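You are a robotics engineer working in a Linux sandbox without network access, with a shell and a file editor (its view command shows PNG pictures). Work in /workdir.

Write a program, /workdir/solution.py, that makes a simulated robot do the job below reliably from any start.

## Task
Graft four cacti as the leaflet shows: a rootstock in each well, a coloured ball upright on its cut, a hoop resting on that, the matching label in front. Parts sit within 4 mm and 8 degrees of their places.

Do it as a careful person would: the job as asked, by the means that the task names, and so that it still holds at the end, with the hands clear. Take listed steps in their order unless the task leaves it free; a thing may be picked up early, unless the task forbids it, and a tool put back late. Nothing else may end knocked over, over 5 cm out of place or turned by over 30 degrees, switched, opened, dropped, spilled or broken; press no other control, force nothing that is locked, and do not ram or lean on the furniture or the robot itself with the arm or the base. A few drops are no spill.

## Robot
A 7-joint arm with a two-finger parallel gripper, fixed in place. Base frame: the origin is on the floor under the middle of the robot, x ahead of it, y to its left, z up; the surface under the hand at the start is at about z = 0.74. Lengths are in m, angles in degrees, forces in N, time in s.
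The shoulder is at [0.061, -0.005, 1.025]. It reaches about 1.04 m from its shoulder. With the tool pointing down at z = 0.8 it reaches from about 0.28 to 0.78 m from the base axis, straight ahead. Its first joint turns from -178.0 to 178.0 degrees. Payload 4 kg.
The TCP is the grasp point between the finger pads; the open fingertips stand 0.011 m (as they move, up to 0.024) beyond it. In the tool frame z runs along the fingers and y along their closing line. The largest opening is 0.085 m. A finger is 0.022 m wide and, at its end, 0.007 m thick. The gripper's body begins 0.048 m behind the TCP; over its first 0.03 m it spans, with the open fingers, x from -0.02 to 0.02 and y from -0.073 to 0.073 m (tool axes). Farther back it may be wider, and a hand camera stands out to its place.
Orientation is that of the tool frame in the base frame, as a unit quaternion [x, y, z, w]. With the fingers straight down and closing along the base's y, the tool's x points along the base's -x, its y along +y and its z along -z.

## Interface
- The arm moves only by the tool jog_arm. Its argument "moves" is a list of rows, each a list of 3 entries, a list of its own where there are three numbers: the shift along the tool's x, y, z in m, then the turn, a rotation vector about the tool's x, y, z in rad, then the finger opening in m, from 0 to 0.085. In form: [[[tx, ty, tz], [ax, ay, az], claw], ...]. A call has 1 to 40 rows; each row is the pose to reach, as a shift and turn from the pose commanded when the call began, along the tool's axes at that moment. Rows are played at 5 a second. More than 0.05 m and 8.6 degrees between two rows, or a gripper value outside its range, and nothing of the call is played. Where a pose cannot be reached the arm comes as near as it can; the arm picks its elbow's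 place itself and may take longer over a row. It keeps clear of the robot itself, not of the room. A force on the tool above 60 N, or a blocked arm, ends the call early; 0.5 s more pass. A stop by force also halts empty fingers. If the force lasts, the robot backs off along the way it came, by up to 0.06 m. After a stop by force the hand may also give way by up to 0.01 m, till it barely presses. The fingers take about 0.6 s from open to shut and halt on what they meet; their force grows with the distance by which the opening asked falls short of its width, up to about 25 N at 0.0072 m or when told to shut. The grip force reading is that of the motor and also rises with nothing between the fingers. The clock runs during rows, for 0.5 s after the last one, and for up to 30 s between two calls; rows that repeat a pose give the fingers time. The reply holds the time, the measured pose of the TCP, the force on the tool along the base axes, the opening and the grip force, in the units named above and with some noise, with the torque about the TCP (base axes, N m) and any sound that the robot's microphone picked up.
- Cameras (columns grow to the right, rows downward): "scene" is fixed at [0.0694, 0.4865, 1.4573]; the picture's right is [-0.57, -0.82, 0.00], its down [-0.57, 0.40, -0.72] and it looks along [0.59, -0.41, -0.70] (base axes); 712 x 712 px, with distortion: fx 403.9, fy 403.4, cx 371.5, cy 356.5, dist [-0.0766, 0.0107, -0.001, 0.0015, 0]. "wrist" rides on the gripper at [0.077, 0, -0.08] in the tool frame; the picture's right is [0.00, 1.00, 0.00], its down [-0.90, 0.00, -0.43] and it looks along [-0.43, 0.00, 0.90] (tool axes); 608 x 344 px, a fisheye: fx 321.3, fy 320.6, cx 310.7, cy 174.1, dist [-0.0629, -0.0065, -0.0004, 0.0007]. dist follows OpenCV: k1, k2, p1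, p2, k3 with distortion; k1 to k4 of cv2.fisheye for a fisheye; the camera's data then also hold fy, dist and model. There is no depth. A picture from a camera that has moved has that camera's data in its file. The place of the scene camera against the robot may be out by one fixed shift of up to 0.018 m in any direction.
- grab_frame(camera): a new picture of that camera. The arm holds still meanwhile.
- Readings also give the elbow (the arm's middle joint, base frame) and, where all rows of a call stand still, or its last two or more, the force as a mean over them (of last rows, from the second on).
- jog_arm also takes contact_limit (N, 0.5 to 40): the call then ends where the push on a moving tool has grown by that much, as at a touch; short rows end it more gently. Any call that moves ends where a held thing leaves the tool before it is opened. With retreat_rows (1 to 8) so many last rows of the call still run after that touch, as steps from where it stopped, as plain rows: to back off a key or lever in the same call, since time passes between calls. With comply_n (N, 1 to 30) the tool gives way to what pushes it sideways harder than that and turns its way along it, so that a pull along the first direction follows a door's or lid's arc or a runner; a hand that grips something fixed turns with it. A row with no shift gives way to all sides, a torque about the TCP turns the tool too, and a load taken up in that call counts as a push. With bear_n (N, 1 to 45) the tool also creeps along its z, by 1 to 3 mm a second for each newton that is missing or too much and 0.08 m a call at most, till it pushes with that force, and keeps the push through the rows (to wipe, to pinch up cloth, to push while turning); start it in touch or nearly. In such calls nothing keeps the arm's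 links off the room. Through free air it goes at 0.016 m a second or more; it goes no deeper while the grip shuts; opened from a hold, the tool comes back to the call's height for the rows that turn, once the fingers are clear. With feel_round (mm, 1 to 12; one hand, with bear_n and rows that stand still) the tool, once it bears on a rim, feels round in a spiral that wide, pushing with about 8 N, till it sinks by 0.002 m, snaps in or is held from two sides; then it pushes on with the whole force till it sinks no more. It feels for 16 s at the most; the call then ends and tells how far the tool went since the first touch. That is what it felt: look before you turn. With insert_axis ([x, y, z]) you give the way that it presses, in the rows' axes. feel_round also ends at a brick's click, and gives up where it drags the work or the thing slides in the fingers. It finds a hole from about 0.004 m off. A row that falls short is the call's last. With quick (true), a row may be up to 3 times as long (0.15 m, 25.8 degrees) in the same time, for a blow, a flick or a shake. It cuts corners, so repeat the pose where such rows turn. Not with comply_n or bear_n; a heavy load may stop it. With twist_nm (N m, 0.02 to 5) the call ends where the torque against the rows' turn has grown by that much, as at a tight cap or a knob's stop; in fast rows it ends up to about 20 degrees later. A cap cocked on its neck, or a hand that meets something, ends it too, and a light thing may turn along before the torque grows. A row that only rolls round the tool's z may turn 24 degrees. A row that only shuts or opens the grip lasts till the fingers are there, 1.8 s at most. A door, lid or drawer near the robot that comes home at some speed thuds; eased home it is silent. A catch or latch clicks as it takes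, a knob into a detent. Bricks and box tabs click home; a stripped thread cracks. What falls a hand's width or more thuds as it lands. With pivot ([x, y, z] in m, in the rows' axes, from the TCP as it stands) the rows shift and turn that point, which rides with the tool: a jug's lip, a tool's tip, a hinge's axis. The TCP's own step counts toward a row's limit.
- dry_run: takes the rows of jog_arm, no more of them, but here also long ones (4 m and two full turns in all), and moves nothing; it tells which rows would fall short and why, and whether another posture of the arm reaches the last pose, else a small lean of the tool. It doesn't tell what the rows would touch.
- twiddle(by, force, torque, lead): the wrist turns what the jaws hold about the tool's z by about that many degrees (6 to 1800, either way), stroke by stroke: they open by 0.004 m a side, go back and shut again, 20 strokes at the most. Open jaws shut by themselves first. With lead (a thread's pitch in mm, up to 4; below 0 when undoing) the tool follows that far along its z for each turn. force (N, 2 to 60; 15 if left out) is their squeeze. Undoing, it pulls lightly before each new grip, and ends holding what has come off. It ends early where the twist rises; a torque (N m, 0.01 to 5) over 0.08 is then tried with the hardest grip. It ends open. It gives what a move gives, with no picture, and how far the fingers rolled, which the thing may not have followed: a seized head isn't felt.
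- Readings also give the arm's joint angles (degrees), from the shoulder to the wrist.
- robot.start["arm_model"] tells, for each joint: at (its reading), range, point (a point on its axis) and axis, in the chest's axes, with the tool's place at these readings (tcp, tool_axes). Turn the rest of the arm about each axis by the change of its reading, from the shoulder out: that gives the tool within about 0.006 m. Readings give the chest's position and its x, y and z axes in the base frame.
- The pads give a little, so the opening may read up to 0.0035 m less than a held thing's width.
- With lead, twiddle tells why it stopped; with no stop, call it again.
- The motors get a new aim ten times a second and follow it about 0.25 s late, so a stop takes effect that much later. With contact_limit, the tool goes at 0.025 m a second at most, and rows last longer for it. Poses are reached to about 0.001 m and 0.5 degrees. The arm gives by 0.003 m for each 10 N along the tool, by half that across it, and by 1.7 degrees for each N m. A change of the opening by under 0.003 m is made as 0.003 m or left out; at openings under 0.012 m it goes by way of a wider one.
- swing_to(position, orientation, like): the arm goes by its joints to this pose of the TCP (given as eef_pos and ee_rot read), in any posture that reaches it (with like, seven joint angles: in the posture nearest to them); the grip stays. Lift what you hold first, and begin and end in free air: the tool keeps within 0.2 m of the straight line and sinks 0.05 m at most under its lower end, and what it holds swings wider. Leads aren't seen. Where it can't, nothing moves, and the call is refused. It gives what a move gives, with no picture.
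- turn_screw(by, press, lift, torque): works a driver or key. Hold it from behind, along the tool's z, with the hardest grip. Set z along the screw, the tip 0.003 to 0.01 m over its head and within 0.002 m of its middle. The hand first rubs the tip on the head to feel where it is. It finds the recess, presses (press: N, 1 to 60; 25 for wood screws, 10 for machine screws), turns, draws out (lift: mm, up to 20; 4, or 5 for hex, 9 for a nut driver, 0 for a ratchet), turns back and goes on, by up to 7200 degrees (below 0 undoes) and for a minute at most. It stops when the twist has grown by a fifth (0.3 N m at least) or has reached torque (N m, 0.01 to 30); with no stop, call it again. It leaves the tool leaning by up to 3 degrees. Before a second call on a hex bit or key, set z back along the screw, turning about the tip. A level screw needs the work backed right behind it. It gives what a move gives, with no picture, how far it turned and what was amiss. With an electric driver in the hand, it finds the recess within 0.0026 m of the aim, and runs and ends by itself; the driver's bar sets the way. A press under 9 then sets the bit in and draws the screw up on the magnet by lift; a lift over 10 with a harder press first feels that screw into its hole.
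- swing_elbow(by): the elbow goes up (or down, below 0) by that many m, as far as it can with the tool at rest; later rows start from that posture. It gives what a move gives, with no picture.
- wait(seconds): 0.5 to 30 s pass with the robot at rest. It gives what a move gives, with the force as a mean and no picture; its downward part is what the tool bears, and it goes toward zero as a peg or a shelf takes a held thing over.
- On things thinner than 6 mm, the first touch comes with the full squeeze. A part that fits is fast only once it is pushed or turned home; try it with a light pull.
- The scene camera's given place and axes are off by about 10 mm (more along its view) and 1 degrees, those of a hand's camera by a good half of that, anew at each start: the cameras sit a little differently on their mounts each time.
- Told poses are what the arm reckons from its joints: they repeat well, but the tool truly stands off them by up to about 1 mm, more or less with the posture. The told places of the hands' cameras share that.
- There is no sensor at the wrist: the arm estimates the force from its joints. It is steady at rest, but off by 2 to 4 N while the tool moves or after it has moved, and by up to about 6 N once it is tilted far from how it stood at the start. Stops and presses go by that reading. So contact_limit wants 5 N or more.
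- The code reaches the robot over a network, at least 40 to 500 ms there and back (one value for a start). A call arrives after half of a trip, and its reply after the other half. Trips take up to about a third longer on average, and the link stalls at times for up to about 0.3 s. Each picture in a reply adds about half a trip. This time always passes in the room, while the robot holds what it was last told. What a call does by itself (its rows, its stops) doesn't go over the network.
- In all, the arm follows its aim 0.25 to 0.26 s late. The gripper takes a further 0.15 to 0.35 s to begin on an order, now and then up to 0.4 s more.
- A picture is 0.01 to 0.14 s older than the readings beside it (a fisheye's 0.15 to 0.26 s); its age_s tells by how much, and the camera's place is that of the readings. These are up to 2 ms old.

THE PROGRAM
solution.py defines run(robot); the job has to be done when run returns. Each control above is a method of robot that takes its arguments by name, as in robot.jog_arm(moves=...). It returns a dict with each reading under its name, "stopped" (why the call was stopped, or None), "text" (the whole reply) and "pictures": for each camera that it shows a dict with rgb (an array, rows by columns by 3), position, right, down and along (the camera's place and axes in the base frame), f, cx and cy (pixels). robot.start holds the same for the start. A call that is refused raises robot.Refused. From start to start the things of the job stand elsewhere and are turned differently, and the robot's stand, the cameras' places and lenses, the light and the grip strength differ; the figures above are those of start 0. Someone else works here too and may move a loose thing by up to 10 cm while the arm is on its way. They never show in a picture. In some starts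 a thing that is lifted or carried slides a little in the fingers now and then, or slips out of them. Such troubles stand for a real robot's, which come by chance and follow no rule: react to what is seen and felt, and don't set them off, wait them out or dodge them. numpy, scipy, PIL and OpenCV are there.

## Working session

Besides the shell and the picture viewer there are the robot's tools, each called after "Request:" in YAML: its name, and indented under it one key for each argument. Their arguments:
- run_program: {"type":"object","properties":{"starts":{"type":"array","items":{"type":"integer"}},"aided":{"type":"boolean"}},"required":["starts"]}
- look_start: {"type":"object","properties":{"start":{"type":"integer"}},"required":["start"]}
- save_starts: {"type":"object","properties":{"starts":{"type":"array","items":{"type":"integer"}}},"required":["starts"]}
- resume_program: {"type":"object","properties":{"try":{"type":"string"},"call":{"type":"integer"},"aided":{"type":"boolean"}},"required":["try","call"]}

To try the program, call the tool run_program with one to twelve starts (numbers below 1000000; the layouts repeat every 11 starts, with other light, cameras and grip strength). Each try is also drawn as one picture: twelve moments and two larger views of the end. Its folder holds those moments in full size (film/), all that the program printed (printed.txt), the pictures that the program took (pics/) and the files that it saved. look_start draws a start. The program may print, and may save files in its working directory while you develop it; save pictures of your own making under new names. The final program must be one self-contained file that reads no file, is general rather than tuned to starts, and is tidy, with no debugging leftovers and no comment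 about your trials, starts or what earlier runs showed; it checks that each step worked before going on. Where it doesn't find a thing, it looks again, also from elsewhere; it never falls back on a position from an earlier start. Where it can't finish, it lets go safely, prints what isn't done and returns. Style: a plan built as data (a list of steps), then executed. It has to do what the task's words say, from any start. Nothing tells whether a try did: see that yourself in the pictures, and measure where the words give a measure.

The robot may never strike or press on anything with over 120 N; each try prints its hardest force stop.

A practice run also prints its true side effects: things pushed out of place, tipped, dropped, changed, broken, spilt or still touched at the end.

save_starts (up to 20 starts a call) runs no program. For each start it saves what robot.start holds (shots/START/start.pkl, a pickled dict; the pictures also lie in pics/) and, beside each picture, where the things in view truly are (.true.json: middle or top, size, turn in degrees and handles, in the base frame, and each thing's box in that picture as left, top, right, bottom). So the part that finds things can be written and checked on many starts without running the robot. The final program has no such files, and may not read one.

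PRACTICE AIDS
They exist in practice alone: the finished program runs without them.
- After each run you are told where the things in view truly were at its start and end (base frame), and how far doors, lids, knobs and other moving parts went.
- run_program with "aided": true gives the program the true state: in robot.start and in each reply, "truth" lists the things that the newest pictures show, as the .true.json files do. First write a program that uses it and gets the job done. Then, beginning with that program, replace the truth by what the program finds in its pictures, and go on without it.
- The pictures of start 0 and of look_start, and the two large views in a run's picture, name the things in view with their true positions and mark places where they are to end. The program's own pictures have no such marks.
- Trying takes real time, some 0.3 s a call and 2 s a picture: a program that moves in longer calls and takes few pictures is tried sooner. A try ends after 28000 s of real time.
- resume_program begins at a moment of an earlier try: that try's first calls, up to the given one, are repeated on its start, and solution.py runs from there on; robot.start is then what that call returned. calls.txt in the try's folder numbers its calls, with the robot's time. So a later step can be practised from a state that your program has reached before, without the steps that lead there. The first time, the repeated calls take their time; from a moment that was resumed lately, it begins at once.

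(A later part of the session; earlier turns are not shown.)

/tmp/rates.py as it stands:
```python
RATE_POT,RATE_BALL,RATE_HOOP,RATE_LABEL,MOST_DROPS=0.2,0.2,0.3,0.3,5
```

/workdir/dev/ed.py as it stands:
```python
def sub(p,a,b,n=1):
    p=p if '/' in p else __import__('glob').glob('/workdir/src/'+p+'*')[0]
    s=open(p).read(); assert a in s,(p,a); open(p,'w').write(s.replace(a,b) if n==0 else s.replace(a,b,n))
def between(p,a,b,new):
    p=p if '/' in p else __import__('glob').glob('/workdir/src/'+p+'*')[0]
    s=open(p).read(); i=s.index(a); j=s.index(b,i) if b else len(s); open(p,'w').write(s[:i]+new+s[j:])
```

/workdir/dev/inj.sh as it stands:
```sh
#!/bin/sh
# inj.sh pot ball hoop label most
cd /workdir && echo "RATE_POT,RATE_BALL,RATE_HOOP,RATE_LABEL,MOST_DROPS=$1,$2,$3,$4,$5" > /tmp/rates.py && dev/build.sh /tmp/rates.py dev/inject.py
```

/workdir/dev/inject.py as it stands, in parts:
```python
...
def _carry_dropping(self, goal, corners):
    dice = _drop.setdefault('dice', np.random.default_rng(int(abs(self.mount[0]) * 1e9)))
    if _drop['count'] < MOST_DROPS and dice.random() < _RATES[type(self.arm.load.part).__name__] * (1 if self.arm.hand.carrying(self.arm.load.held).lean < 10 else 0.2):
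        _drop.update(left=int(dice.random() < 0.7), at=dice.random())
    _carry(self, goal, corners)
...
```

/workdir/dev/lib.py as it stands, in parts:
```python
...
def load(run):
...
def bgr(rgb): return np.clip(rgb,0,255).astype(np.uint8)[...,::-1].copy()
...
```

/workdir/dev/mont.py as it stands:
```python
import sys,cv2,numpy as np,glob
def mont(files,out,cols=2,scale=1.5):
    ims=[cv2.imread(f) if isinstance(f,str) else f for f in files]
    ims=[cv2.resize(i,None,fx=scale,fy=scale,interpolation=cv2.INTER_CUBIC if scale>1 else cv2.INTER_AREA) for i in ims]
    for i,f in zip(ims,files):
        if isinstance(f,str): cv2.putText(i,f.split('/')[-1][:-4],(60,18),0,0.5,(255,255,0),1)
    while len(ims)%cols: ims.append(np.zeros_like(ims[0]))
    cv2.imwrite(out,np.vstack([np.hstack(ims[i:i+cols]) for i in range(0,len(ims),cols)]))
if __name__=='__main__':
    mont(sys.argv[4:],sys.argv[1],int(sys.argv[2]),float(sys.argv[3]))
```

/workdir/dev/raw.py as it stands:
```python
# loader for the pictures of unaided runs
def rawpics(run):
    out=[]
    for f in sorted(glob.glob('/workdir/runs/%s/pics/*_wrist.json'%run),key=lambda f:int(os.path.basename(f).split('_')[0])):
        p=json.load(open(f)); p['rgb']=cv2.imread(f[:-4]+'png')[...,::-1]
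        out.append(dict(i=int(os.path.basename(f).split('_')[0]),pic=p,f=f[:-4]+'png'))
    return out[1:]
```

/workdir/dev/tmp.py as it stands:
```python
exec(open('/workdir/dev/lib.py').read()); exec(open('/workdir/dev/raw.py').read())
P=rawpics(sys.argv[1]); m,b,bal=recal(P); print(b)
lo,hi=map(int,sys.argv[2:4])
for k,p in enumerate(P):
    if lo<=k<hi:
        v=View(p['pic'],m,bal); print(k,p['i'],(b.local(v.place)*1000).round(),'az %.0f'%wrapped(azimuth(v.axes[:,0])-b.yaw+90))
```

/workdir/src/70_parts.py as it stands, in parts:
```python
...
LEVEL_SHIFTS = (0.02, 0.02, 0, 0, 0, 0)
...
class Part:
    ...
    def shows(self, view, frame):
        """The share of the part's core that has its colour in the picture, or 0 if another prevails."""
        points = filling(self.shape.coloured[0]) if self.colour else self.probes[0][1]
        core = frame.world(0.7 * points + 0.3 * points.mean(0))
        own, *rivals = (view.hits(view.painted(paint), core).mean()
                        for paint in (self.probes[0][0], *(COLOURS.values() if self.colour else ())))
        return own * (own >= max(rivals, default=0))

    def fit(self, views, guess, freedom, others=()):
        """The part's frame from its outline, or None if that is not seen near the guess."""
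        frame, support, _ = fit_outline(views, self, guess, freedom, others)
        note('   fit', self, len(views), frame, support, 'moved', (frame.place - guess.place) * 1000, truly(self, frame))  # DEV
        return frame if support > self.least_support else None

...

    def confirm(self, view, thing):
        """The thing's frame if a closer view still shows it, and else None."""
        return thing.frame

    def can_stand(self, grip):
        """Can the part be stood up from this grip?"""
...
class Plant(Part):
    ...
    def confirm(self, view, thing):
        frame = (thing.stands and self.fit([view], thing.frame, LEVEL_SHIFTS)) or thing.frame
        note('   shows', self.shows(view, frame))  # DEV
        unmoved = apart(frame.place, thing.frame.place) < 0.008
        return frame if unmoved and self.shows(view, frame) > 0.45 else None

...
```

View /workdir/v/a.png

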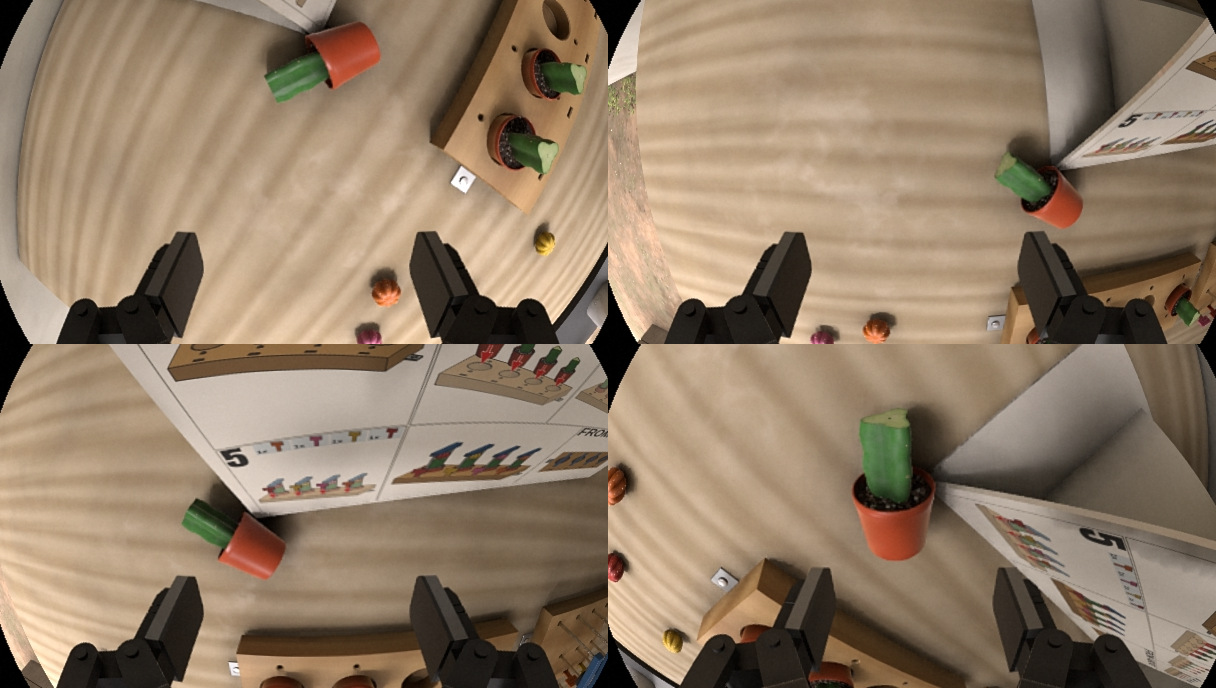

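```bash
cd /workdir && cat > dev/stage1.py <<'E'
_next = next_step
def next_step(bench, tries):
    s = _next(bench, tries)
    return s if s and s.stage == 1 else None
_print = print
def print(*a, **k):
    if a and str(a[0]).startswith('Not done'): a = ('Pots left: %d' % a[0].count('rootstock'),)
    if not (a and 'slipped' in str(a[0]) and not k): _print(*a, **k)
E
cat dev/build.sh; echo "RATE_POT,RATE_BALL,RATE_HOOP,RATE_LABEL,MOST_DROPS=0.6,0,0,0,6" > /tmp/rates.py; sed 's/dice.random() < 0.7/True/' dev/inject.py > /tmp/inject.py; dev/build.sh /tmp/rates.py /tmp/inject.py dev/stage1.py; grep -n "print" solution.py | tail -12
```

```text
#!/bin/sh
# dev build: all sources + hook (+ optional extra files before the hook)
cd /workdir && cat src/*.py "$@" dev/hook.py > solution.py && python3 -c "import solution"
1735:        print(f"While putting a part away: {trouble}.")
1741:        print(f"While letting go: {trouble}.")
2014:            print(f"Trouble with looking round: {trouble}.")
2036:            print(f"Trouble with {step or 'looking round'}: {trouble}.")
2047:        print(f"Can't go on: {trouble}.")
2050:    print(f"Not done: {', '.join(undone)}." if undone else "All four cacti are grafted.")
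2085:_print = print
2086:def print(*a, **k):
2088:    if not (a and 'slipped' in str(a[0]) and not k): _print(*a, **k)
2095:    with np.printoptions(precision=3, suppress=True, linewidth=200):
2096:        print(*[round(float(x), 4) if isinstance(x, (float, np.floating)) else x for x in a], file=_out[0], flush=True)
2114:                print(s.n, name, r['clock'], r['eef_pos'], r['joint angles'], r['wrist_force'], r['opening'], r['grasp_force'], r.get('heard', ''), (r['stopped'] or '')[:60], file=s.calls, flush=True)
```

Request:
run_program:
  starts: [174,175,176,177,178,179,180,181,182,183]
  aided: true

```text
start 174: the program ran to its end; ended at 590 s after 245 calls; force stops 0; side effects: none; picture: runs/044_start174/film.png
truly, at the start (base frame, m): potted rootstock middle [0.765, 0.01, 0.785], turned -131.0 degrees; red cactus ball middle [0.626, 0.108, 0.753], turned -100.0 degrees; grafting hoop middle [0.542, -0.381, 0.812], turned -10.0 degrees; red plant label middle [0.445, -0.412, 0.782], turned -100.0 degrees; potted rootstock middle [0.646, 0.195, 0.785], turned -80.0 degrees; yellow cactus ball middle [0.549, 0.118, 0.753], turned 4.0 degrees; grafting hoop middle [0.533, -0.43, 0.812], turned -10.0 degrees; yellow plant label middle [0.427, -0.51, 0.782], turned -100.0 degrees; potted rootstock middle [0.725, 0.107, 0.785], turned 52.0 degrees; pink cactus ball middle [0.695, 0.331, 0.753], turned -103.0 degrees; grafting hoop middle [0.524, -0.479, 0.812], turned -10.0 degrees; pink plant label middle [0.454, -0.363, 0.782], turned -100.0 degrees; potted rootstock middle [0.854, 0.117, 0.785], turned 62.0 degrees; orange cactus ball middle [0.448, 0.108, 0.753], turned -132.0 degrees; grafting hoop middle [0.515,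 -0.528, 0.812], turned -10.0 degrees; orange plant label middle [0.436, -0.461, 0.782], turned -100.0 degrees
truly, at the end (base frame, m): potted rootstock middle [0.577, -0.161, 0.795], turned -111.0 degrees; red cactus ball middle [0.639, 0.123, 0.753], turned -131.0 degrees; grafting hoop middle [0.542, -0.381, 0.812], turned -10.0 degrees; red plant label middle [0.445, -0.412, 0.782], turned -100.0 degrees; potted rootstock middle [0.591, -0.081, 0.795], turned -175.0 degrees; yellow cactus ball middle [0.527, 0.122, 0.753], turned -27.0 degrees; grafting hoop middle [0.533, -0.43, 0.812], turned -10.0 degrees; yellow plant label middle [0.427, -0.51, 0.782], turned -100.0 degrees; potted rootstock middle [0.563, -0.239, 0.795], turned 12.0 degrees; pink cactus ball middle [0.695, 0.331, 0.753], turned -103.0 degrees; grafting hoop middle [0.524, -0.479, 0.812], turned -10.0 degrees; pink plant label middle [0.454, -0.363, 0.782], turned -100.0 degrees; potted rootstock middle [0.606, -0.003, 0.795], turned -112.0 degrees; orange cactus ball middle [0.448, 0.108, 0.753], turned -132.0 degrees; grafting hoop middle [0.515, -0.528, 0.812], turned -10.0 degrees; orange plant label middle [0.436, -0.461, 0.782], turned -100.0 degrees
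Trouble with the rootstock at well 4: it is no longer there.
Pots left: 0

start 175: the program ran to its end; ended at 678 s after 270 calls; force stops 0; side effects: none; picture: runs/044_start175/film.png
truly, at the start (base frame, m): potted rootstock middle [0.615, 0.065, 0.785], turned -97.0 degrees; red cactus ball middle [0.426, 0.084, 0.753], turned -90.0 degrees; grafting hoop middle [0.567, -0.428, 0.812], turned -4.0 degrees; red plant label middle [0.473, -0.469, 0.782], turned -94.0 degrees; potted rootstock middle [0.624, 0.209, 0.785], turned -123.0 degrees; yellow cactus ball middle [0.484, 0.059, 0.753], turned -127.0 degrees; grafting hoop middle [0.563, -0.478, 0.812], turned -4.0 degrees; yellow plant label middle [0.466, -0.569, 0.782], turned -94.0 degrees; potted rootstock middle [0.719, 0.008, 0.785], turned 79.0 degrees; pink cactus ball middle [0.638, 0.3, 0.753], turned 145.0 degrees; grafting hoop middle [0.559, -0.527, 0.812], turned -4.0 degrees; pink plant label middle [0.477, -0.419, 0.782], turned -94.0 degrees; potted rootstock middle [0.704, 0.138, 0.785], turned -86.0 degrees; orange cactus ball middle [0.623, 0.128, 0.753], turned -125.0 degrees; grafting hoop middle [0.555, -0.577, 0.812], turned -4.0 degrees; orange plant label middle [0.47, -0.519, 0.782], turned -94.0 degrees
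truly, at the end (base frame, m): potted rootstock middle [0.579, -0.205, 0.795], turned 42.0 degrees; red cactus ball middle [0.426, 0.084, 0.753], turned -90.0 degrees; grafting hoop middle [0.567, -0.428, 0.812], turned -4.0 degrees; red plant label middle [0.473, -0.469, 0.782], turned -94.0 degrees; potted rootstock middle [0.59, -0.045, 0.795], turned -50.0 degrees; yellow cactus ball middle [0.484, 0.059, 0.753], turned -127.0 degrees; grafting hoop middle [0.563, -0.478, 0.812], turned -4.0 degrees; yellow plant label middle [0.466, -0.569, 0.782], turned -94.0 degrees; potted rootstock middle [0.572, -0.285, 0.795], turned 46.0 degrees; pink cactus ball middle [0.638, 0.3, 0.753], turned 145.0 degrees; grafting hoop middle [0.559, -0.527, 0.812], turned -4.0 degrees; pink plant label middle [0.477, -0.419, 0.782], turned -94.0 degrees; potted rootstock middle [0.584, -0.126, 0.795], turned -106.0 degrees; orange cactus ball middle [0.623, 0.128, 0.753], turned -125.0 degrees; grafting hoop middle [0.555, -0.577, 0.812], turned -4.0 degrees; orange plant label middle [0.47, -0.519, 0.782], turned -94.0 degrees
Pots left: 0

start 176: the program ran to its end; ended at 538 s after 202 calls; force stops 0; side effects: none; picture: runs/044_start176/film.png
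truly, at the start (base frame, m): potted rootstock middle [0.776, -0.052, 0.785], turned -69.0 degrees; red cactus ball middle [0.553, 0.107, 0.753], turned -122.0 degrees; grafting hoop middle [0.553, -0.415, 0.812], turned -13.0 degrees; red plant label middle [0.454, -0.442, 0.782], turned -103.0 degrees; potted rootstock middle [0.714, 0.206, 0.785], turned -80.0 degrees; yellow cactus ball middle [0.619, 0.06, 0.753], turned -114.0 degrees; grafting hoop middle [0.542, -0.464, 0.812], turned -13.0 degrees; yellow plant label middle [0.432, -0.539, 0.782], turned -103.0 degrees; potted rootstock middle [0.782, 0.087, 0.785], turned -95.0 degrees; pink cactus ball middle [0.577, 0.167, 0.753], turned -79.0 degrees; grafting hoop middle [0.53, -0.513, 0.812], turned -13.0 degrees; pink plant label middle [0.466, -0.393, 0.782], turned -103.0 degrees; potted rootstock middle [0.842, 0.152, 0.785], turned -110.0 degrees; orange cactus ball middle [0.538, 0.05, 0.753], turned -127.0 degrees; grafting hoop middle [0.519, -0.561, 0.812], turned -13.0 degrees; orange plant label middle [0.443, -0.49, 0.782], turned -103.0 degrees
truly, at the end (base frame, m): potted rootstock middle [0.581, -0.275, 0.795], turned -98.0 degrees; red cactus ball middle [0.553, 0.107, 0.753], turned -122.0 degrees; grafting hoop middle [0.553, -0.415, 0.812], turned -13.0 degrees; red plant label middle [0.454, -0.442, 0.782], turned -103.0 degrees; potted rootstock middle [0.635, -0.041, 0.795], turned -126.0 degrees; yellow cactus ball middle [0.619, 0.06, 0.753], turned -114.0 degrees; grafting hoop middle [0.542, -0.464, 0.812], turned -13.0 degrees; yellow plant label middle [0.432, -0.539, 0.782], turned -103.0 degrees; potted rootstock middle [0.6, -0.197, 0.795], turned -103.0 degrees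; pink cactus ball middle [0.577, 0.167, 0.753], turned -79.0 degrees; grafting hoop middle [0.53, -0.513, 0.812], turned -13.0 degrees; pink plant label middle [0.466, -0.393, 0.782], turned -103.0 degrees; potted rootstock middle [0.616, -0.121, 0.795], turned 68.0 degrees; orange cactus ball middle [0.538, 0.05, 0.753], turned -127.0 degrees; grafting hoop middle [0.519, -0.561, 0.812], turned -13.0 degrees; orange plant label middle [0.443, -0.49, 0.782], turned -103.0 degrees
Trouble with the rootstock at well 2: it is no longer there.
Trouble with the rootstock at well 2: it is no longer there.
Trouble with the rootstock at well 1: it is no longer there.
Pots left: 0

start 177: the program ran to its end; ended at 672 s after 272 calls; force stops 0; side effects: none; picture: runs/044_start177/film.png
truly, at the start (base frame, m): potted rootstock middle [0.683, -0.02, 0.785], turned 15.0 degrees; red cactus ball middle [0.474, 0.1, 0.753], turned -82.0 degrees; grafting hoop middle [0.577, -0.455, 0.812], turned -1.0 degrees; red plant label middle [0.486, -0.501, 0.782], turned -91.0 degrees; potted rootstock middle [0.582, 0.05, 0.785], turned -82.0 degrees; yellow cactus ball middle [0.414, -0.012, 0.753], turned -102.0 degrees; grafting hoop middle [0.576, -0.504, 0.812], turned -1.0 degrees; yellow plant label middle [0.484, -0.601, 0.782], turned -91.0 degrees; potted rootstock middle [0.772, 0.04, 0.785], turned -104.0 degrees; pink cactus ball middle [0.56, 0.2, 0.753], turned 105.0 degrees; grafting hoop middle [0.575, -0.554, 0.812], turned -1.0 degrees; pink plant label middle [0.487, -0.451, 0.782], turned -91.0 degrees; potted rootstock middle [0.69, 0.11, 0.785], turned -77.0 degrees; orange cactus ball middle [0.587, 0.127, 0.753], turned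 -53.0 degrees; grafting hoop middle [0.574, -0.604, 0.812], turned -1.0 degrees; orange plant label middle [0.485, -0.551, 0.782], turned -91.0 degrees
truly, at the end (base frame, m): potted rootstock middle [0.575, -0.312, 0.795], turned 0.0 degrees; red cactus ball middle [0.474, 0.1, 0.753], turned -82.0 degrees; grafting hoop middle [0.577, -0.455, 0.812], turned -1.0 degrees; red plant label middle [0.486, -0.501, 0.782], turned -91.0 degrees; potted rootstock middle [0.579, -0.152, 0.795], turned -111.0 degrees; yellow cactus ball middle [0.414, -0.012, 0.753], turned -102.0 degrees; grafting hoop middle [0.576, -0.504, 0.812], turned -1.0 degrees; yellow plant label middle [0.484, -0.601, 0.782], turned -91.0 degrees; potted rootstock middle [0.577, -0.232, 0.795], turned 118.0 degrees; pink cactus ball middle [0.56, 0.2, 0.753], turned 105.0 degrees; grafting hoop middle [0.575, -0.554, 0.812], turned -1.0 degrees; pink plant label middle [0.487, -0.451, 0.782], turned -91.0 degrees; potted rootstock middle [0.58, -0.072, 0.795], turned -70.0 degrees; orange cactus ball middle [0.587, 0.127, 0.753], turned -53.0 degrees; grafting hoop middle [0.574, -0.604, 0.812], turned -1.0 degrees; orange plant label middle [0.485, -0.551, 0.782], turned -91.0 degrees
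Trouble with the rootstock at well 4: it is no longer there.
Pots left: 0

start 178: the program ran to its end; ended at 641 s after 258 calls; force stops 0; side effects: none; picture: runs/044_start178/film.png
truly, at the start (base frame, m): potted rootstock middle [0.632, -0.327, 0.785], turned 116.0 degrees; red cactus ball middle [0.574, -0.196, 0.753], turned 39.0 degrees; grafting hoop middle [0.198, -0.622, 0.812], turned -54.0 degrees; red plant label middle [0.107, -0.577, 0.782], turned -144.0 degrees; potted rootstock middle [0.705, -0.297, 0.785], turned -130.0 degrees; yellow cactus ball middle [0.392, -0.263, 0.753], turned -132.0 degrees; grafting hoop middle [0.158, -0.652, 0.812], turned -54.0 degrees; yellow plant label middle [0.025, -0.636, 0.782], turned -144.0 degrees; potted rootstock middle [0.718, -0.447, 0.785], turned -142.0 degrees; pink cactus ball middle [0.664, -0.202, 0.753], turned -143.0 degrees; grafting hoop middle [0.117, -0.681, 0.812], turned -54.0 degrees; pink plant label middle [0.147, -0.548, 0.782], turned -144.0 degrees; potted rootstock middle [0.773, -0.361, 0.785], turned 113.0 degrees; orange cactus ball middle [0.523, -0.262, 0.753], turned -146.0 degrees; grafting hoop middle [0.076, -0.71, 0.812], turned -54.0 degrees; orange plant label middle [0.066, -0.606, 0.782], turned -144.0 degrees
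truly, at the end (base frame, m): potted rootstock middle [0.311, -0.535, 0.795], turned 82.0 degrees; red cactus ball middle [0.574, -0.196, 0.753], turned 39.0 degrees; grafting hoop middle [0.198, -0.622, 0.812], turned -54.0 degrees; red plant label middle [0.107, -0.577, 0.782], turned -144.0 degrees; potted rootstock middle [0.506, -0.394, 0.795], turned -86.0 degrees; yellow cactus ball middle [0.392, -0.263, 0.753], turned -132.0 degrees; grafting hoop middle [0.158, -0.652, 0.812], turned -54.0 degrees; yellow plant label middle [0.025, -0.636, 0.782], turned -144.0 degrees; potted rootstock middle [0.377, -0.489, 0.795], turned -103.0 degrees; pink cactus ball middle [0.664, -0.202, 0.753], turned -143.0 degrees; grafting hoop middle [0.117, -0.681, 0.812], turned -54.0 degrees; pink plant label middle [0.147, -0.548, 0.782], turned -144.0 degrees; potted rootstock middle [0.441, -0.442, 0.795], turned 29.0 degrees; orange cactus ball middle [0.523, -0.262, 0.753], turned -146.0 degrees; grafting hoop middle [0.076, -0.71, 0.812], turned -54.0 degrees; orange plant label middle [0.066, -0.606, 0.782], turned -144.0 degrees
Trouble with the rootstock at well 2: it is no longer there.
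Pots left: 0

start 179: the program ran to its end; ended at 1523 s after 638 calls; force stops 0; side effects: none; picture: runs/044_start179/film.png
truly, at the start (base frame, m): potted rootstock middle [0.659, 0.135, 0.785], turned 145.0 degrees; red cactus ball middle [0.509, 0.131, 0.753], turned -168.0 degrees; grafting hoop middle [0.539, -0.38, 0.812], turned -10.0 degrees; red plant label middle [0.442, -0.411, 0.782], turned -100.0 degrees; potted rootstock middle [0.656, 0.247, 0.785], turned -100.0 degrees; yellow cactus ball middle [0.585, 0.113, 0.753], turned -108.0 degrees; grafting hoop middle [0.53, -0.429, 0.812], turned -10.0 degrees; yellow plant label middle [0.424, -0.51, 0.782], turned -100.0 degrees; potted rootstock middle [0.788, 0.091, 0.785], turned -134.0 degrees; pink cactus ball middle [0.594, 0.328, 0.753], turned 55.0 degrees; grafting hoop middle [0.521, -0.479, 0.812], turned -10.0 degrees; pink plant label middle [0.451, -0.362, 0.782], turned -100.0 degrees; potted rootstock middle [0.85, 0.169, 0.785], turned -97.0 degrees; orange cactus ball middle [0.443, 0.119, 0.753], turned -70.0 degrees; grafting hoop middle [0.512, -0.528, 0.812], turned -10.0 degrees; orange plant label middle [0.433, -0.461, 0.782], turned -100.0 degrees
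truly, at the end (base frame, m): potted rootstock middle [0.587, -0.082, 0.795], turned -6.0 degrees; red cactus ball middle [0.509, 0.131, 0.753], turned -168.0 degrees; grafting hoop middle [0.539, -0.38, 0.812], turned -10.0 degrees; potted rootstock middle [0.602, -0.003, 0.795], turned -49.0 degrees; yellow cactus ball middle [0.585, 0.113, 0.753], turned -108.0 degrees; grafting hoop middle [0.53, -0.429, 0.812], turned -10.0 degrees; potted rootstock middle [0.574, -0.161, 0.795], turned 165.0 degrees; pink cactus ball middle [0.594, 0.328, 0.753], turned 55.0 degrees; grafting hoop middle [0.521, -0.479, 0.812], turned -10.0 degrees; potted rootstock middle [0.56, -0.239, 0.795], turned -92.0 degrees; orange cactus ball middle [0.443, 0.119, 0.753], turned -70.0 degrees; grafting hoop middle [0.512, -0.528, 0.812], turned -10.0 degrees
Trouble with the rootstock at well 1: it is no longer there.
Pots left: 0

start 180: the program ran to its end; ended at 227 s after 101 calls; force stops 0; side effects: none; picture: runs/044_start180/film.png
truly, at the start (base frame, m): potted rootstock middle [0.602, 0.267, 0.785], turned -17.0 degrees; red cactus ball middle [0.488, 0.351, 0.753], turned -81.0 degrees; grafting hoop middle [0.645, -0.247, 0.812], turned 7.0 degrees; red plant label middle [0.562, -0.306, 0.782], turned -83.0 degrees; potted rootstock middle [0.559, 0.405, 0.785], turned -79.0 degrees; yellow cactus ball middle [0.497, 0.241, 0.753], turned -69.0 degrees; grafting hoop middle [0.652, -0.296, 0.812], turned 7.0 degrees; yellow plant label middle [0.575, -0.405, 0.782], turned -83.0 degrees; potted rootstock middle [0.706, 0.209, 0.785], turned -94.0 degrees; pink cactus ball middle [0.424, 0.46, 0.753], turned -10.0 degrees; grafting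 hoop middle [0.658, -0.346, 0.812], turned 7.0 degrees; pink plant label middle [0.556, -0.256, 0.782], turned -83.0 degrees; potted rootstock middle [0.684, 0.314, 0.785], turned -99.0 degrees; orange cactus ball middle [0.406, 0.204, 0.753], turned -101.0 degrees; grafting hoop middle [0.664, -0.396, 0.812], turned 7.0 degrees; orange plant label middle [0.569, -0.356, 0.782], turned -83.0 degrees
truly, at the end (base frame, m): potted rootstock middle [0.613, -0.026, 0.795], turned -39.0 degrees; red cactus ball middle [0.488, 0.351, 0.753], turned -81.0 degrees; grafting hoop middle [0.645, -0.247, 0.812], turned 7.0 degrees; red plant label middle [0.562, -0.306, 0.782], turned -83.0 degrees; potted rootstock middle [0.592, 0.133, 0.795], turned -102.0 degrees; yellow cactus ball middle [0.497, 0.241, 0.753], turned -69.0 degrees; grafting hoop middle [0.652, -0.296, 0.812], turned 7.0 degrees; yellow plant label middle [0.575, -0.405, 0.782], turned -83.0 degrees; potted rootstock middle [0.623, -0.107, 0.795], turned -119.0 degrees; pink cactus ball middle [0.424, 0.46, 0.753], turned -10.0 degrees; grafting hoop middle [0.658, -0.346, 0.812], turned 7.0 degrees; pink plant label middle [0.556, -0.256, 0.782], turned -83.0 degrees; potted rootstock middle [0.603, 0.053, 0.795], turned -130.0 degrees; orange cactus ball middle [0.406, 0.204, 0.753], turned -101.0 degrees; grafting hoop middle [0.664, -0.396, 0.812], turned 7.0 degrees; orange plant label middle [0.569, -0.356, 0.782], turned -83.0 degrees
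Pots left: 0

start 181: the program ran to its end; ended at 632 s after 240 calls; force stops 0; side effects: none; picture: runs/044_start181/film.png
truly, at the start (base frame, m): potted rootstock middle [0.613, 0.084, 0.785], turned -21.0 degrees; red cactus ball middle [0.419, 0.072, 0.753], turned -95.0 degrees; grafting hoop middle [0.577, -0.434, 0.812], turned 0.0 degrees; red plant label middle [0.487, -0.482, 0.782], turned -90.0 degrees; potted rootstock middle [0.591, 0.221, 0.785], turned -91.0 degrees; yellow cactus ball middle [0.386, -0.022, 0.753], turned 22.0 degrees; grafting hoop middle [0.577, -0.484, 0.812], turned 0.0 degrees; yellow plant label middle [0.487, -0.582, 0.782], turned -90.0 degrees; potted rootstock middle [0.69, 0.069, 0.785], turned -99.0 degrees; pink cactus ball middle [0.597, 0.297, 0.753], turned -86.0 degrees; grafting hoop middle [0.577, -0.534, 0.812], turned 0.0 degrees; pink plant label middle [0.487, -0.432, 0.782], turned -90.0 degrees; potted rootstock middle [0.712, 0.215, 0.785], turned -110.0 degrees; orange cactus ball middle [0.53, 0.158, 0.753], turned -102.0 degrees; grafting hoop middle [0.577, -0.584, 0.812], turned 0.0 degrees; orange plant label middle [0.487, -0.532, 0.782], turned -90.0 degrees
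truly, at the end (base frame, m): potted rootstock middle [0.572, -0.134, 0.795], turned -42.0 degrees; red cactus ball middle [0.419, 0.072, 0.753], turned -95.0 degrees; grafting hoop middle [0.577, -0.434, 0.812], turned 0.0 degrees; red plant label middle [0.487, -0.482, 0.782], turned -90.0 degrees; potted rootstock middle [0.572, -0.052, 0.795], turned -120.0 degrees; yellow cactus ball middle [0.386, -0.022, 0.753], turned 22.0 degrees; grafting hoop middle [0.577, -0.484, 0.812], turned 0.0 degrees; yellow plant label middle [0.487, -0.582, 0.782], turned -90.0 degrees; potted rootstock middle [0.574, -0.212, 0.795], turned -126.0 degrees; pink cactus ball middle [0.597, 0.297, 0.753], turned -86.0 degrees; grafting hoop middle [0.577, -0.534, 0.812], turned 0.0 degrees; pink plant label middle [0.487, -0.432, 0.782], turned -90.0 degrees; potted rootstock middle [0.573, -0.291, 0.795], turned -154.0 degrees; orange cactus ball middle [0.53, 0.158, 0.753], turned -102.0 degrees; grafting hoop middle [0.577, -0.584, 0.812], turned 0.0 degrees; orange plant label middle [0.487, -0.532, 0.782], turned -90.0 degrees
Pots left: 0

start 182: the program ran to its end; ended at 288 s after 113 calls; force stops 0; side effects: none; picture: runs/044_start182/film.png
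truly, at the start (base frame, m): potted rootstock middle [0.583, 0.108, 0.785], turned -93.0 degrees; red cactus ball middle [0.541, 0.221, 0.753], turned -78.0 degrees; grafting hoop middle [0.621, -0.405, 0.812], turned 4.0 degrees; red plant label middle [0.535, -0.459, 0.782], turned -86.0 degrees; potted rootstock middle [0.604, 0.194, 0.785], turned -166.0 degrees; yellow cactus ball middle [0.428, -0.015, 0.753], turned -88.0 degrees; grafting hoop middle [0.625, -0.455, 0.812], turned 4.0 degrees; yellow plant label middle [0.541, -0.559, 0.782], turned -86.0 degrees; potted rootstock middle [0.685, 0.055, 0.785], turned -70.0 degrees; pink cactus ball middle [0.439, 0.196, 0.753], turned -110.0 degrees; grafting hoop middle [0.628, -0.505, 0.812], turned 4.0 degrees; pink plant label middle [0.531, -0.409, 0.782], turned -86.0 degrees; potted rootstock middle [0.725, 0.249, 0.785], turned -61.0 degrees; orange cactus ball middle [0.455, 0.14, 0.753], turned -117.0 degrees; grafting hoop middle [0.631, -0.555, 0.812], turned 4.0 degrees; orange plant label middle [0.538, -0.509, 0.782], turned -86.0 degrees
truly, at the end (base frame, m): potted rootstock middle [0.603, -0.183, 0.795], turned -119.0 degrees; red cactus ball middle [0.541, 0.221, 0.753], turned -78.0 degrees; grafting hoop middle [0.621, -0.405, 0.812], turned 4.0 degrees; potted rootstock middle [0.596, -0.103, 0.795], turned 167.0 degrees; yellow cactus ball middle [0.428, -0.015, 0.753], turned -88.0 degrees; grafting hoop middle [0.625, -0.455, 0.812], turned 4.0 degrees; potted rootstock middle [0.607, -0.263, 0.795], turned -96.0 degrees; pink cactus ball middle [0.439, 0.196, 0.753], turned -110.0 degrees; grafting hoop middle [0.628, -0.505, 0.812], turned 4.0 degrees; potted rootstock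 middle [0.591, -0.024, 0.795], turned -88.0 degrees; orange cactus ball middle [0.455, 0.14, 0.753], turned -117.0 degrees; grafting hoop middle [0.631, -0.555, 0.812], turned 4.0 degrees
Pots left: 0

start 183: the program ran to its end; ended at 694 s after 325 calls; force stops 0; side effects: none; picture: runs/044_start183/film.png
truly, at the start (base frame, m): potted rootstock middle [0.624, 0.231, 0.785], turned -112.0 degrees; red cactus ball middle [0.514, 0.337, 0.753], turned -78.0 degrees; grafting hoop middle [0.654, -0.265, 0.812], turned 4.0 degrees; red plant label middle [0.568, -0.32, 0.782], turned -86.0 degrees; potted rootstock middle [0.627, 0.379, 0.785], turned -38.0 degrees; yellow cactus ball middle [0.429, 0.139, 0.753], turned -104.0 degrees; grafting hoop middle [0.658, -0.315, 0.812], turned 4.0 degrees; yellow plant label middle [0.575, -0.42, 0.782], turned -86.0 degrees; potted rootstock middle [0.752, 0.274, 0.785], turned -69.0 degrees; pink cactus ball middle [0.467, 0.445, 0.753], turned -123.0 degrees; grafting hoop middle [0.661, -0.365, 0.812], turned 4.0 degrees; pink plant label middle [0.564, -0.27, 0.782], turned -86.0 degrees; potted rootstock middle [0.754, 0.378, 0.785], turned -106.0 degrees; orange cactus ball middle [0.423, 0.24, 0.753], turned -123.0 degrees; grafting hoop middle [0.665, -0.415, 0.812], turned 4.0 degrees; orange plant label middle [0.571, -0.37, 0.782], turned -86.0 degrees
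truly, at the end (base frame, m): potted rootstock middle [0.638, -0.125, 0.795], turned -151.0 degrees; red cactus ball middle [0.514, 0.337, 0.753], turned -78.0 degrees; grafting hoop middle [0.654, -0.265, 0.812], turned 4.0 degrees; red plant label middle [0.568, -0.32, 0.782], turned -86.0 degrees; potted rootstock middle [0.626, 0.036, 0.795], turned -72.0 degrees; yellow cactus ball middle [0.429, 0.139, 0.753], turned -104.0 degrees; grafting hoop middle [0.658, -0.315, 0.812], turned 4.0 degrees; yellow plant label middle [0.575, -0.42, 0.782], turned -86.0 degrees; potted rootstock middle [0.633, -0.044, 0.795], turned -49.0 degrees; pink cactus ball middle [0.467, 0.445, 0.753], turned -123.0 degrees; grafting hoop middle [0.661, -0.365, 0.812], turned 4.0 degrees; pink plant label middle [0.564, -0.27, 0.782], turned -86.0 degrees; potted rootstock middle [0.619, 0.116, 0.795], turned 124.0 degrees; orange cactus ball middle [0.423, 0.24, 0.753], turned -123.0 degrees; grafting hoop middle [0.665, -0.415, 0.812], turned 4.0 degrees; orange plant label middle [0.571, -0.37, 0.782], turned -86.0 degrees
Pots left: 0
```

```bash
cd /workdir; grep -c DROP runs/044*/out.txt | cut -d: -f2 | tr '\n' ' '; for r in runs/044*/; do python3 dev/story.py $(basename $r) | grep -o "DROP.*" | grep -o "ex rootstock F([^)]*)" | sed 's/ex rootstock F//' | tr '\n' ' '; echo; done; grep -h "miss \|no way\|nudge\|cramped" runs/044*/out.txt | cut -c1-150; python3 dev/story.py 044_start176 | cut -c1-330
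```

```text
2 2 1 3 3 6 2 5 0 5 (-58 228 24 55° 84°) 
(-9 -50 53 144° 95°) (-43 215 25 -124° 83°) 

(108 256 24 -60° 84°) (103 303 43 161° 1°) 
(21 221 44 129° 1°) (-1 19 60 107° 55°) 
(44 332 24 -28° 83°) (163 245 43 89° 2°) (111 90 43 -176° 1°) (-5 102 61 -77° 43°) (116 49 24 -13° 85°) 

(3 -80 81 -28° 1°) (9 -138 61 -92° 45°) (27 -24 81 142° 2°) 

(17 67 79 106° 2°) (43 357 44 -42° 1°) (-17 109 60 170° 54°) (-2 248 25 -174° 83°) 
  no way rootstock F(0.6908 0.0613 0.7641 y-61.6 l83.6) 0
  no way rootstock F(0.6908 0.0613 0.7641 y-61.6 l83.6) 0
  no way rootstock F(0.7148 0.0608 0.7641 y-61.6 l83.6) 0
  nudge rootstock F(0.6908 0.0613 0.7641 y-61.6 l83.6) P(0.7334 0.1021 0.7974 h133.8 t0.0) [-0.017 -0.017  0.   ]
  no way rootstock F(0.6821 0.1985 0.7643 y-38.4 l83.3) 0
  no way rootstock F(0.6821 0.1985 0.7643 y-38.4 l83.3) 0
  nudge rootstock F(0.6821 0.1985 0.7643 y-38.4 l83.3) P(0.6427 0.2057 0.7974 h79.8 t0.0) [ 0.024 -0.004  0.   ]
  no way rootstock F(0.6750 -0.0663 0.7646 y155.3 l84.8) 0
  no way rootstock F(0.6750 -0.0663 0.7646 y155.3 l84.8) 0
  nudge rootstock F(0.6750 -0.0663 0.7646 y155.3 l84.8) P(0.6435 -0.0606 0.8034 h169.8 t0.0) [ 0.024 -0.004  0.   ]
  no way rootstock F(0.6807 -0.0628 0.7652 y-10.3 l84.2) 0
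  no way rootstock F(0.6807 -0.0628 0.7652 y-10.3 l84.2) 0
  nudge rootstock F(0.6807 -0.0628 0.7652 y-10.3 l84.2) P(0.6492 -0.0571 0.8034 h169.8 t0.0) [ 0.024 -0.004  0.   ]
  no way rootstock F(0.6876 -0.0590 0.7648 y138.8 l84.2) 0
  no way rootstock F(0.6876 -0.0590 0.7648 y138.8 l84.2) 0
  nudge rootstock F(0.6876 -0.0590 0.7648 y138.8 l84.2) P(0.6571 -0.0535 0.8034 h169.8 t0.0) [ 0.024 -0.004  0.   ]

29 == rootstock at well 4; > rootstock F(140 142 45 13° 0°) P(139 143 52 123° -10°) 0.05 berths P(-0 -119 62 95° -10°) (3,)
51 == rootstock at well 3; > rootstock F(112 279 45 13° 0°) P(112 278 52 73° 10°) 0.05 berths P(-0 -41 62 75° 10°) (2,); DROP rootstock 21 F(-0 -41 108 -105° 170°)
68 == rootstock at well 2; > rootstock F(20 379 45 13° 0°) P(20 379 50 123° 0°) 0.05 berths P(-0 40 60 95° -0°) (1,); !it is no longer there; missing rootstock []; ex rootstock F(-54 386 44 -105° 0°) e2 tilt 0
97 == rootstock at well 2; > rootstock F(158 356 45 13° 0°) P(155 356 53 -177° -20°) 0.05 berths P(-2 42 63 125° -20°) (1,); !it is no longer there; missing rootstock []; ex rootstock F(157 356 43 152° 2°) e2 tilt 0
124 == rootstock at well 2; > rootstock F(157 356 45 -28° 0°) P(155 354 53 43° 20°) 0.05 berths P(2 42 63 -139° 20°) (1,)
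149 == rootstock at well 1; > rootstock F(-54 386 45 75° 0°) P(-54 386 50 123° 0°) 0.05 berths P(0 120 60 93° -0°) (0,); !it is no longer there; missing rootstock []; ex rootstock F(-54 386 44 -176° 0°) e2 tilt 0
180 == rootstock at well 1; > rootstock F(-54 386 45 4° 0°) P(-54 386 50 143° 0°) 0.05 berths P(0 120 60 94° -0°) (0,)
```

```bash
cd /workdir && export OMP_NUM_THREADS=1; grep -h -B4 "no longer" runs/044_start176/out.txt | cut -c1-200; cat > /tmp/a.py <<'E'
exec(open('/workdir/dev/lib.py').read())
import re
t=open('/workdir/runs/044_start176/out.txt').read(); K=[int(re.findall(r'pic (\d+)',s)[-1]) for s in t.split("   shows")[:-1]]
L=load('044_start176'); print(K, re.findall(r'shows (\S+)',t))
ims=[bgr(L[i][2]['pictures']['wrist']['rgb']) for i in K[3:7]]
cv2.imwrite('v/a.png',np.vstack([np.hstack(ims[:2]),np.hstack(ims[2:])]))
E
python3 /tmp/a.py; for k in rootstock ball; do grep -h -A1 "fit.*$k 1 F" runs/0[234]*/out.txt | grep shows | awk '{printf "%.1f\n",$2}' | sort | uniq -c | tr '\n' ' '; echo; done
```

```text
  relocate rootstock F(0.7133 0.2056 0.7850 y0.0 l0.0) P(0.7133 0.2056 0.7903 h110.0 t0.0) 0.05 berths P(0.6162 -0.1195 0.8003 h441.8 t-0.0) (1,)
  [pic 70]
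   fit rootstock 1 F(0.7133 0.2056 0.7850 y0.0 l0.0) 0.0 moved [0. 0. 0.] TRUE-est [-69.3  24.4   0. ] yaw -77.0 tilt 0
   shows 0.0
  TROUBLE it is no longer there 
--
  relocate rootstock F(0.8419 0.1522 0.7850 y0.0 l0.0) P(0.8391 0.1527 0.7928 h170.0 t-20.0) 0.05 berths P(0.6152 -0.1169 0.8028 h471.8 t-20.0) (1,)
  [pic 99]
   fit rootstock 1 F(0.8422 0.1519 0.7850 y0.0 l0.0) 1.0 moved [ 0.324 -0.33   0.   ] TRUE-est [-0.2  0.1  0. ] yaw -110.0 tilt 0
   shows 0.4333
  TROUBLE it is no longer there 
--
  relocate rootstock F(0.6432 0.2300 0.7850 y61.7 l0.0) P(0.6432 0.2300 0.7903 h110.0 t0.0) 0.05 berths P(0.6345 -0.0416 0.8003 h80.1 t-0.0) (0,)
  [pic 151]
   fit rootstock 1 F(0.6435 0.2293 0.7850 y61.7 l0.0) 0.7738 moved [ 0.241 -0.613  0.   ] TRUE-est [0.5 0.7 0. ] yaw -77.0 tilt 0
   shows 0.3833
  TROUBLE it is no longer there 
[31, 53, 70, 99, 127, 151, 182] ['0.55', '1.0', '0.0', '0.4333', '1.0', '0.3833', '0.6333']
     25 0.0       2 0.4       5 0.6       2 0.7       7 0.8      16 0.9     379 1.0 
      4 0.0       1 0.6      12 0.8      95 0.9     244 1.0 
```

View /workdir/v/a.png

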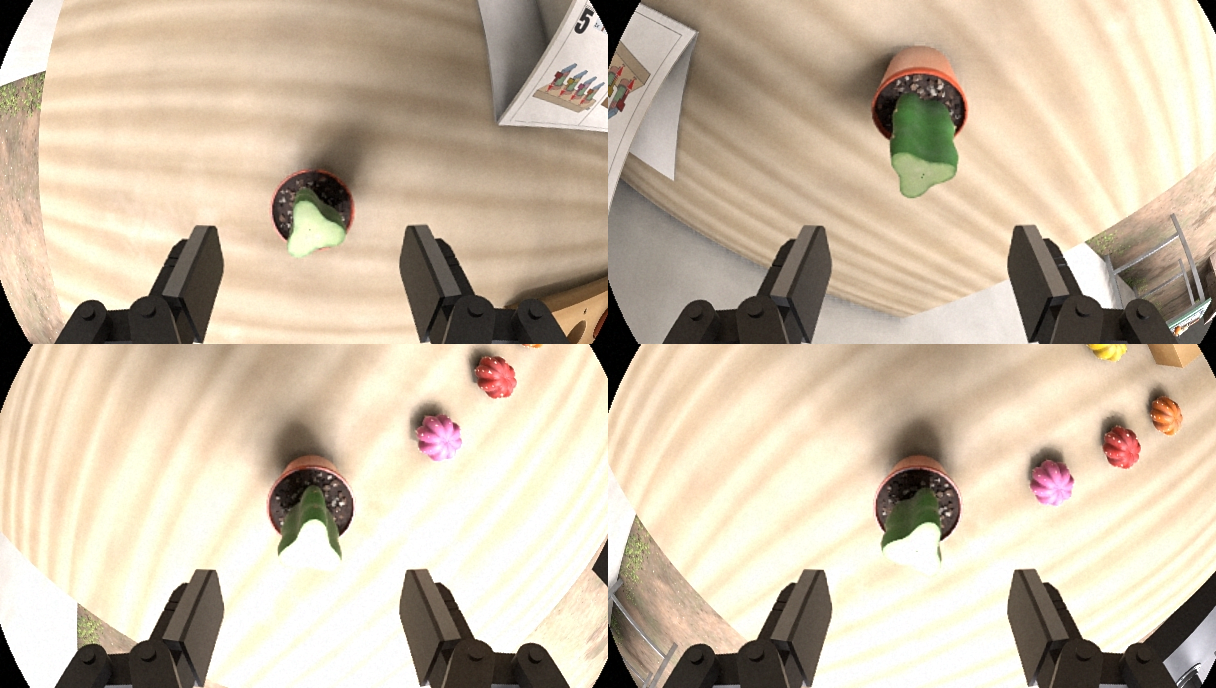

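```bash
cd /workdir && export OMP_NUM_THREADS=1; python3 - <<'E'
exec(open('dev/ed.py').read())
sub('70','''    def confirm(self, view, thing):
        frame = (thing.stands and self.fit([view], thing.frame, LEVEL_SHIFTS)) or thing.frame
''','''    def confirm(self, view, thing):
        """Glare can wash out a cut seen from above, so little colour is asked of a clear outline."""
        outlined = thing.stands and self.fit([view], thing.frame, LEVEL_SHIFTS)
        frame, least = (outlined, 0.1) if outlined else (thing.frame, 0.45)
''')
sub('70','self.shows(view, frame) > 0.45 else None','self.shows(view, frame) > least else None')
E
python3 dev/tmp.py 040_start5007 28 46
```

```text
F(0.4078 -0.4653 0.0000 y-54.2 l0.0)
28 117 [-161.   70.  997.] az -180
29 119 [-161.  -70.  997.] az -180
30 122 [ -87.  225. 1061.] az -80
31 124 [168. 361. 980.] az 5
32 134 [-161.   70.  997.] az -180
33 136 [-161.  -70.  998.] az -180
34 138 [ -87.  227. 1062.] az -80
35 141 [  23.  308. 1031.] az -60
36 143 [  -5.  145. 1022.] az -120
37 147 [-121.  354. 1023.] az -180
38 149 [  74.  429. 1022.] az 30
39 152 [ 162.  274. 1021.] az 0
40 155 [ 56. 286. 929.] az -136
41 159 [ 56. 285. 844.] az -135
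42 163 [ 67. 196. 900.] az 49
43 173 [-160.   69.  998.] az -180
44 176 [-160.  -70.  998.] az -180
45 178 [ -88.  226. 1061.] az -80
```

```bash
cd /workdir && sed -n 120,134p runs/040_start5007/calls.txt | tr '\n' ';'; python3 dev/mont.py v/a.png 2 1 runs/040_start5007/pics/{122,124,138,141}_wrist.png
```

```text
120 267.1 s jog_arm;121 269.7 s jog_arm;122 269.9 s grab_frame;123 278.3 s jog_arm;124 278.5 s grab_frame;125 279.9 s jog_arm;126 284.4 s jog_arm;127 286.5 s jog_arm;128 286.8 s grab_frame;129 289.3 s jog_arm;130 296.6 s jog_arm;131 296.9 s grab_frame;132 298.1 s jog_arm;133 301.3 s jog_arm;134 305.6 s jog_arm;
```

View /workdir/v/a.png

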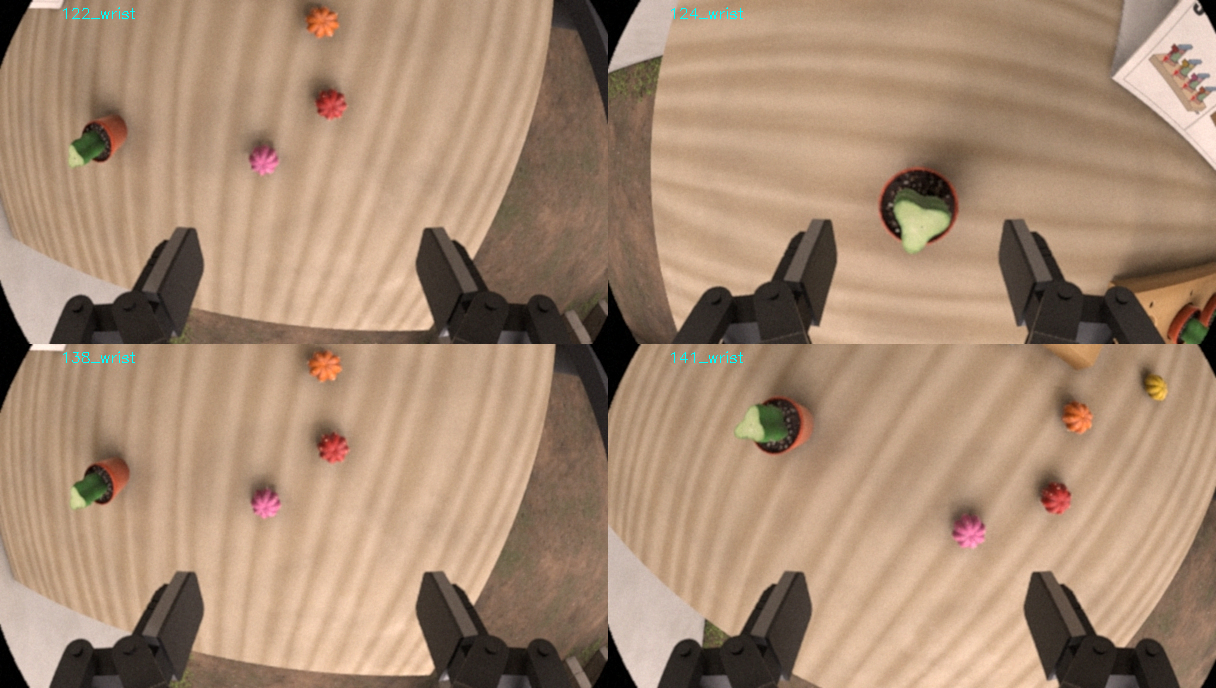

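```bash
cd /workdir && grep grab_frame runs/040_start5007/calls.txt | sed -n 32,34p; sed -n 88,116p runs/040_start5007/calls.txt | tr '\n' ';'; cat > solution.py <<'E'
def run(robot):
    r=robot.start
    print(r['text'][:900])
E
```

```text
96 207.4 s grab_frame
98 212.7 s grab_frame
106 230.9 s grab_frame
88 191.8 s jog_arm;89 193.7 s jog_arm;90 198.2 s jog_arm;91 199.6 s swing_elbow;92 199.8 s grab_frame;93 202.2 s jog_arm;94 202.5 s grab_frame;95 207.2 s jog_arm;96 207.4 s grab_frame;97 212.4 s jog_arm;98 212.7 s grab_frame;99 214.0 s jog_arm;100 216.8 s jog_arm;101 218.6 s jog_arm;102 220.5 s jog_arm;103 222.2 s jog_arm;104 228.6 s jog_arm;105 230.6 s swing_elbow;106 230.9 s grab_frame;107 233.3 s jog_arm;108 233.5 s grab_frame;109 242.4 s jog_arm;110 242.6 s grab_frame;111 244.9 s jog_arm;112 245.2 s grab_frame;113 248.8 s jog_arm;114 249.0 s grab_frame;115 257.8 s jog_arm;116 259.6 s jog_arm;
```

Request:
resume_program:
  try: "040_start5007"
  call: 100

```text
start 5007: the program ran to its end; ended at 217 s after 0 calls; force stops 0; side effects: none; picture: runs/045_start5007/film.png
truly, at the start (base frame, m): potted rootstock middle [0.632, -0.327, 0.785], turned 116.0 degrees; red cactus ball middle [0.574, -0.196, 0.753], turned 39.0 degrees; grafting hoop middle [0.198, -0.622, 0.812], turned -54.0 degrees; red plant label middle [0.107, -0.577, 0.782], turned -144.0 degrees; potted rootstock middle [0.705, -0.297, 0.785], turned -130.0 degrees; yellow cactus ball middle [0.392, -0.263, 0.753], turned -132.0 degrees; grafting hoop middle [0.158, -0.652, 0.812], turned -54.0 degrees; yellow plant label middle [0.025, -0.636, 0.782], turned -144.0 degrees; potted rootstock middle [0.718, -0.447, 0.785], turned -142.0 degrees; pink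 cactus ball middle [0.664, -0.202, 0.753], turned -143.0 degrees; grafting hoop middle [0.117, -0.681, 0.812], turned -54.0 degrees; pink plant label middle [0.147, -0.548, 0.782], turned -144.0 degrees; potted rootstock middle [0.773, -0.361, 0.785], turned 113.0 degrees; orange cactus ball middle [0.523, -0.262, 0.753], turned -146.0 degrees; grafting hoop middle [0.076, -0.71, 0.812], turned -54.0 degrees; orange plant label middle [0.066, -0.606, 0.782], turned -144.0 degrees
truly, at the end (base frame, m): potted rootstock middle [0.312, -0.535, 0.795], turned 78.0 degrees; red cactus ball middle [0.574, -0.196, 0.753], turned 39.0 degrees; grafting hoop middle [0.198, -0.622, 0.812], turned -54.0 degrees; red plant label middle [0.107, -0.577, 0.782], turned -144.0 degrees; potted rootstock middle [0.441, -0.442, 0.795], turned -154.0 degrees; yellow cactus ball middle [0.392, -0.263, 0.753], turned -132.0 degrees; grafting hoop middle [0.158, -0.652, 0.812], turned -54.0 degrees; yellow plant label middle [0.025, -0.636, 0.782], turned -144.0 degrees; potted rootstock middle [0.375, -0.489, 0.795], turned -121.0 degrees; pink cactus ball middle [0.664, -0.202, 0.753], turned -143.0 degrees; grafting hoop middle [0.117, -0.681, 0.812], turned -54.0 degrees; pink plant label middle [0.147, -0.548, 0.782], turned -144.0 degrees; potted rootstock middle [0.773, -0.361, 0.785], turned 113.0 degrees; orange cactus ball middle [0.523, -0.262, 0.753], turned -146.0 degrees; grafting hoop middle [0.076, -0.71, 0.812], turned -54.0 degrees; orange plant label middle [0.066, -0.606, 0.782], turned -144.0 degrees
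clock: 216.8
eef_pos: [0.7705, -0.3593, 0.8349]
ee_rot: [0.894, -0.414, 0.157, 0.074]
wrist_force: [1.0, 2.3, -3.1]
moment: [-0.43, -0.17, -0.01]
opening: 0.066
grasp_force: 0.0
joint angles: [-23.1, 68.2, 1.6, 31.9, 8.2, 62.2, -29.0]
elbow: [0.417, -0.1579, 1.181]
joints allow a turn about the tool's z of: [150.0, -210.0]
chest position: [-0.0, 0.0001, 1.0247]
chest axes: [[1.0, 0.0, 0.0], [0.0, 1.0, 0.0], [0.0, 0.0, 1.0]]
stopped in row 11: the force on the tool changed by as much as was asked; the commanded pose now lies on the row's line, as far along as the tool got
```

```bash
cd /workdir && dev/inj.sh 0.1 0.25 0.25 0.3 4
```

```text
(no output)
```

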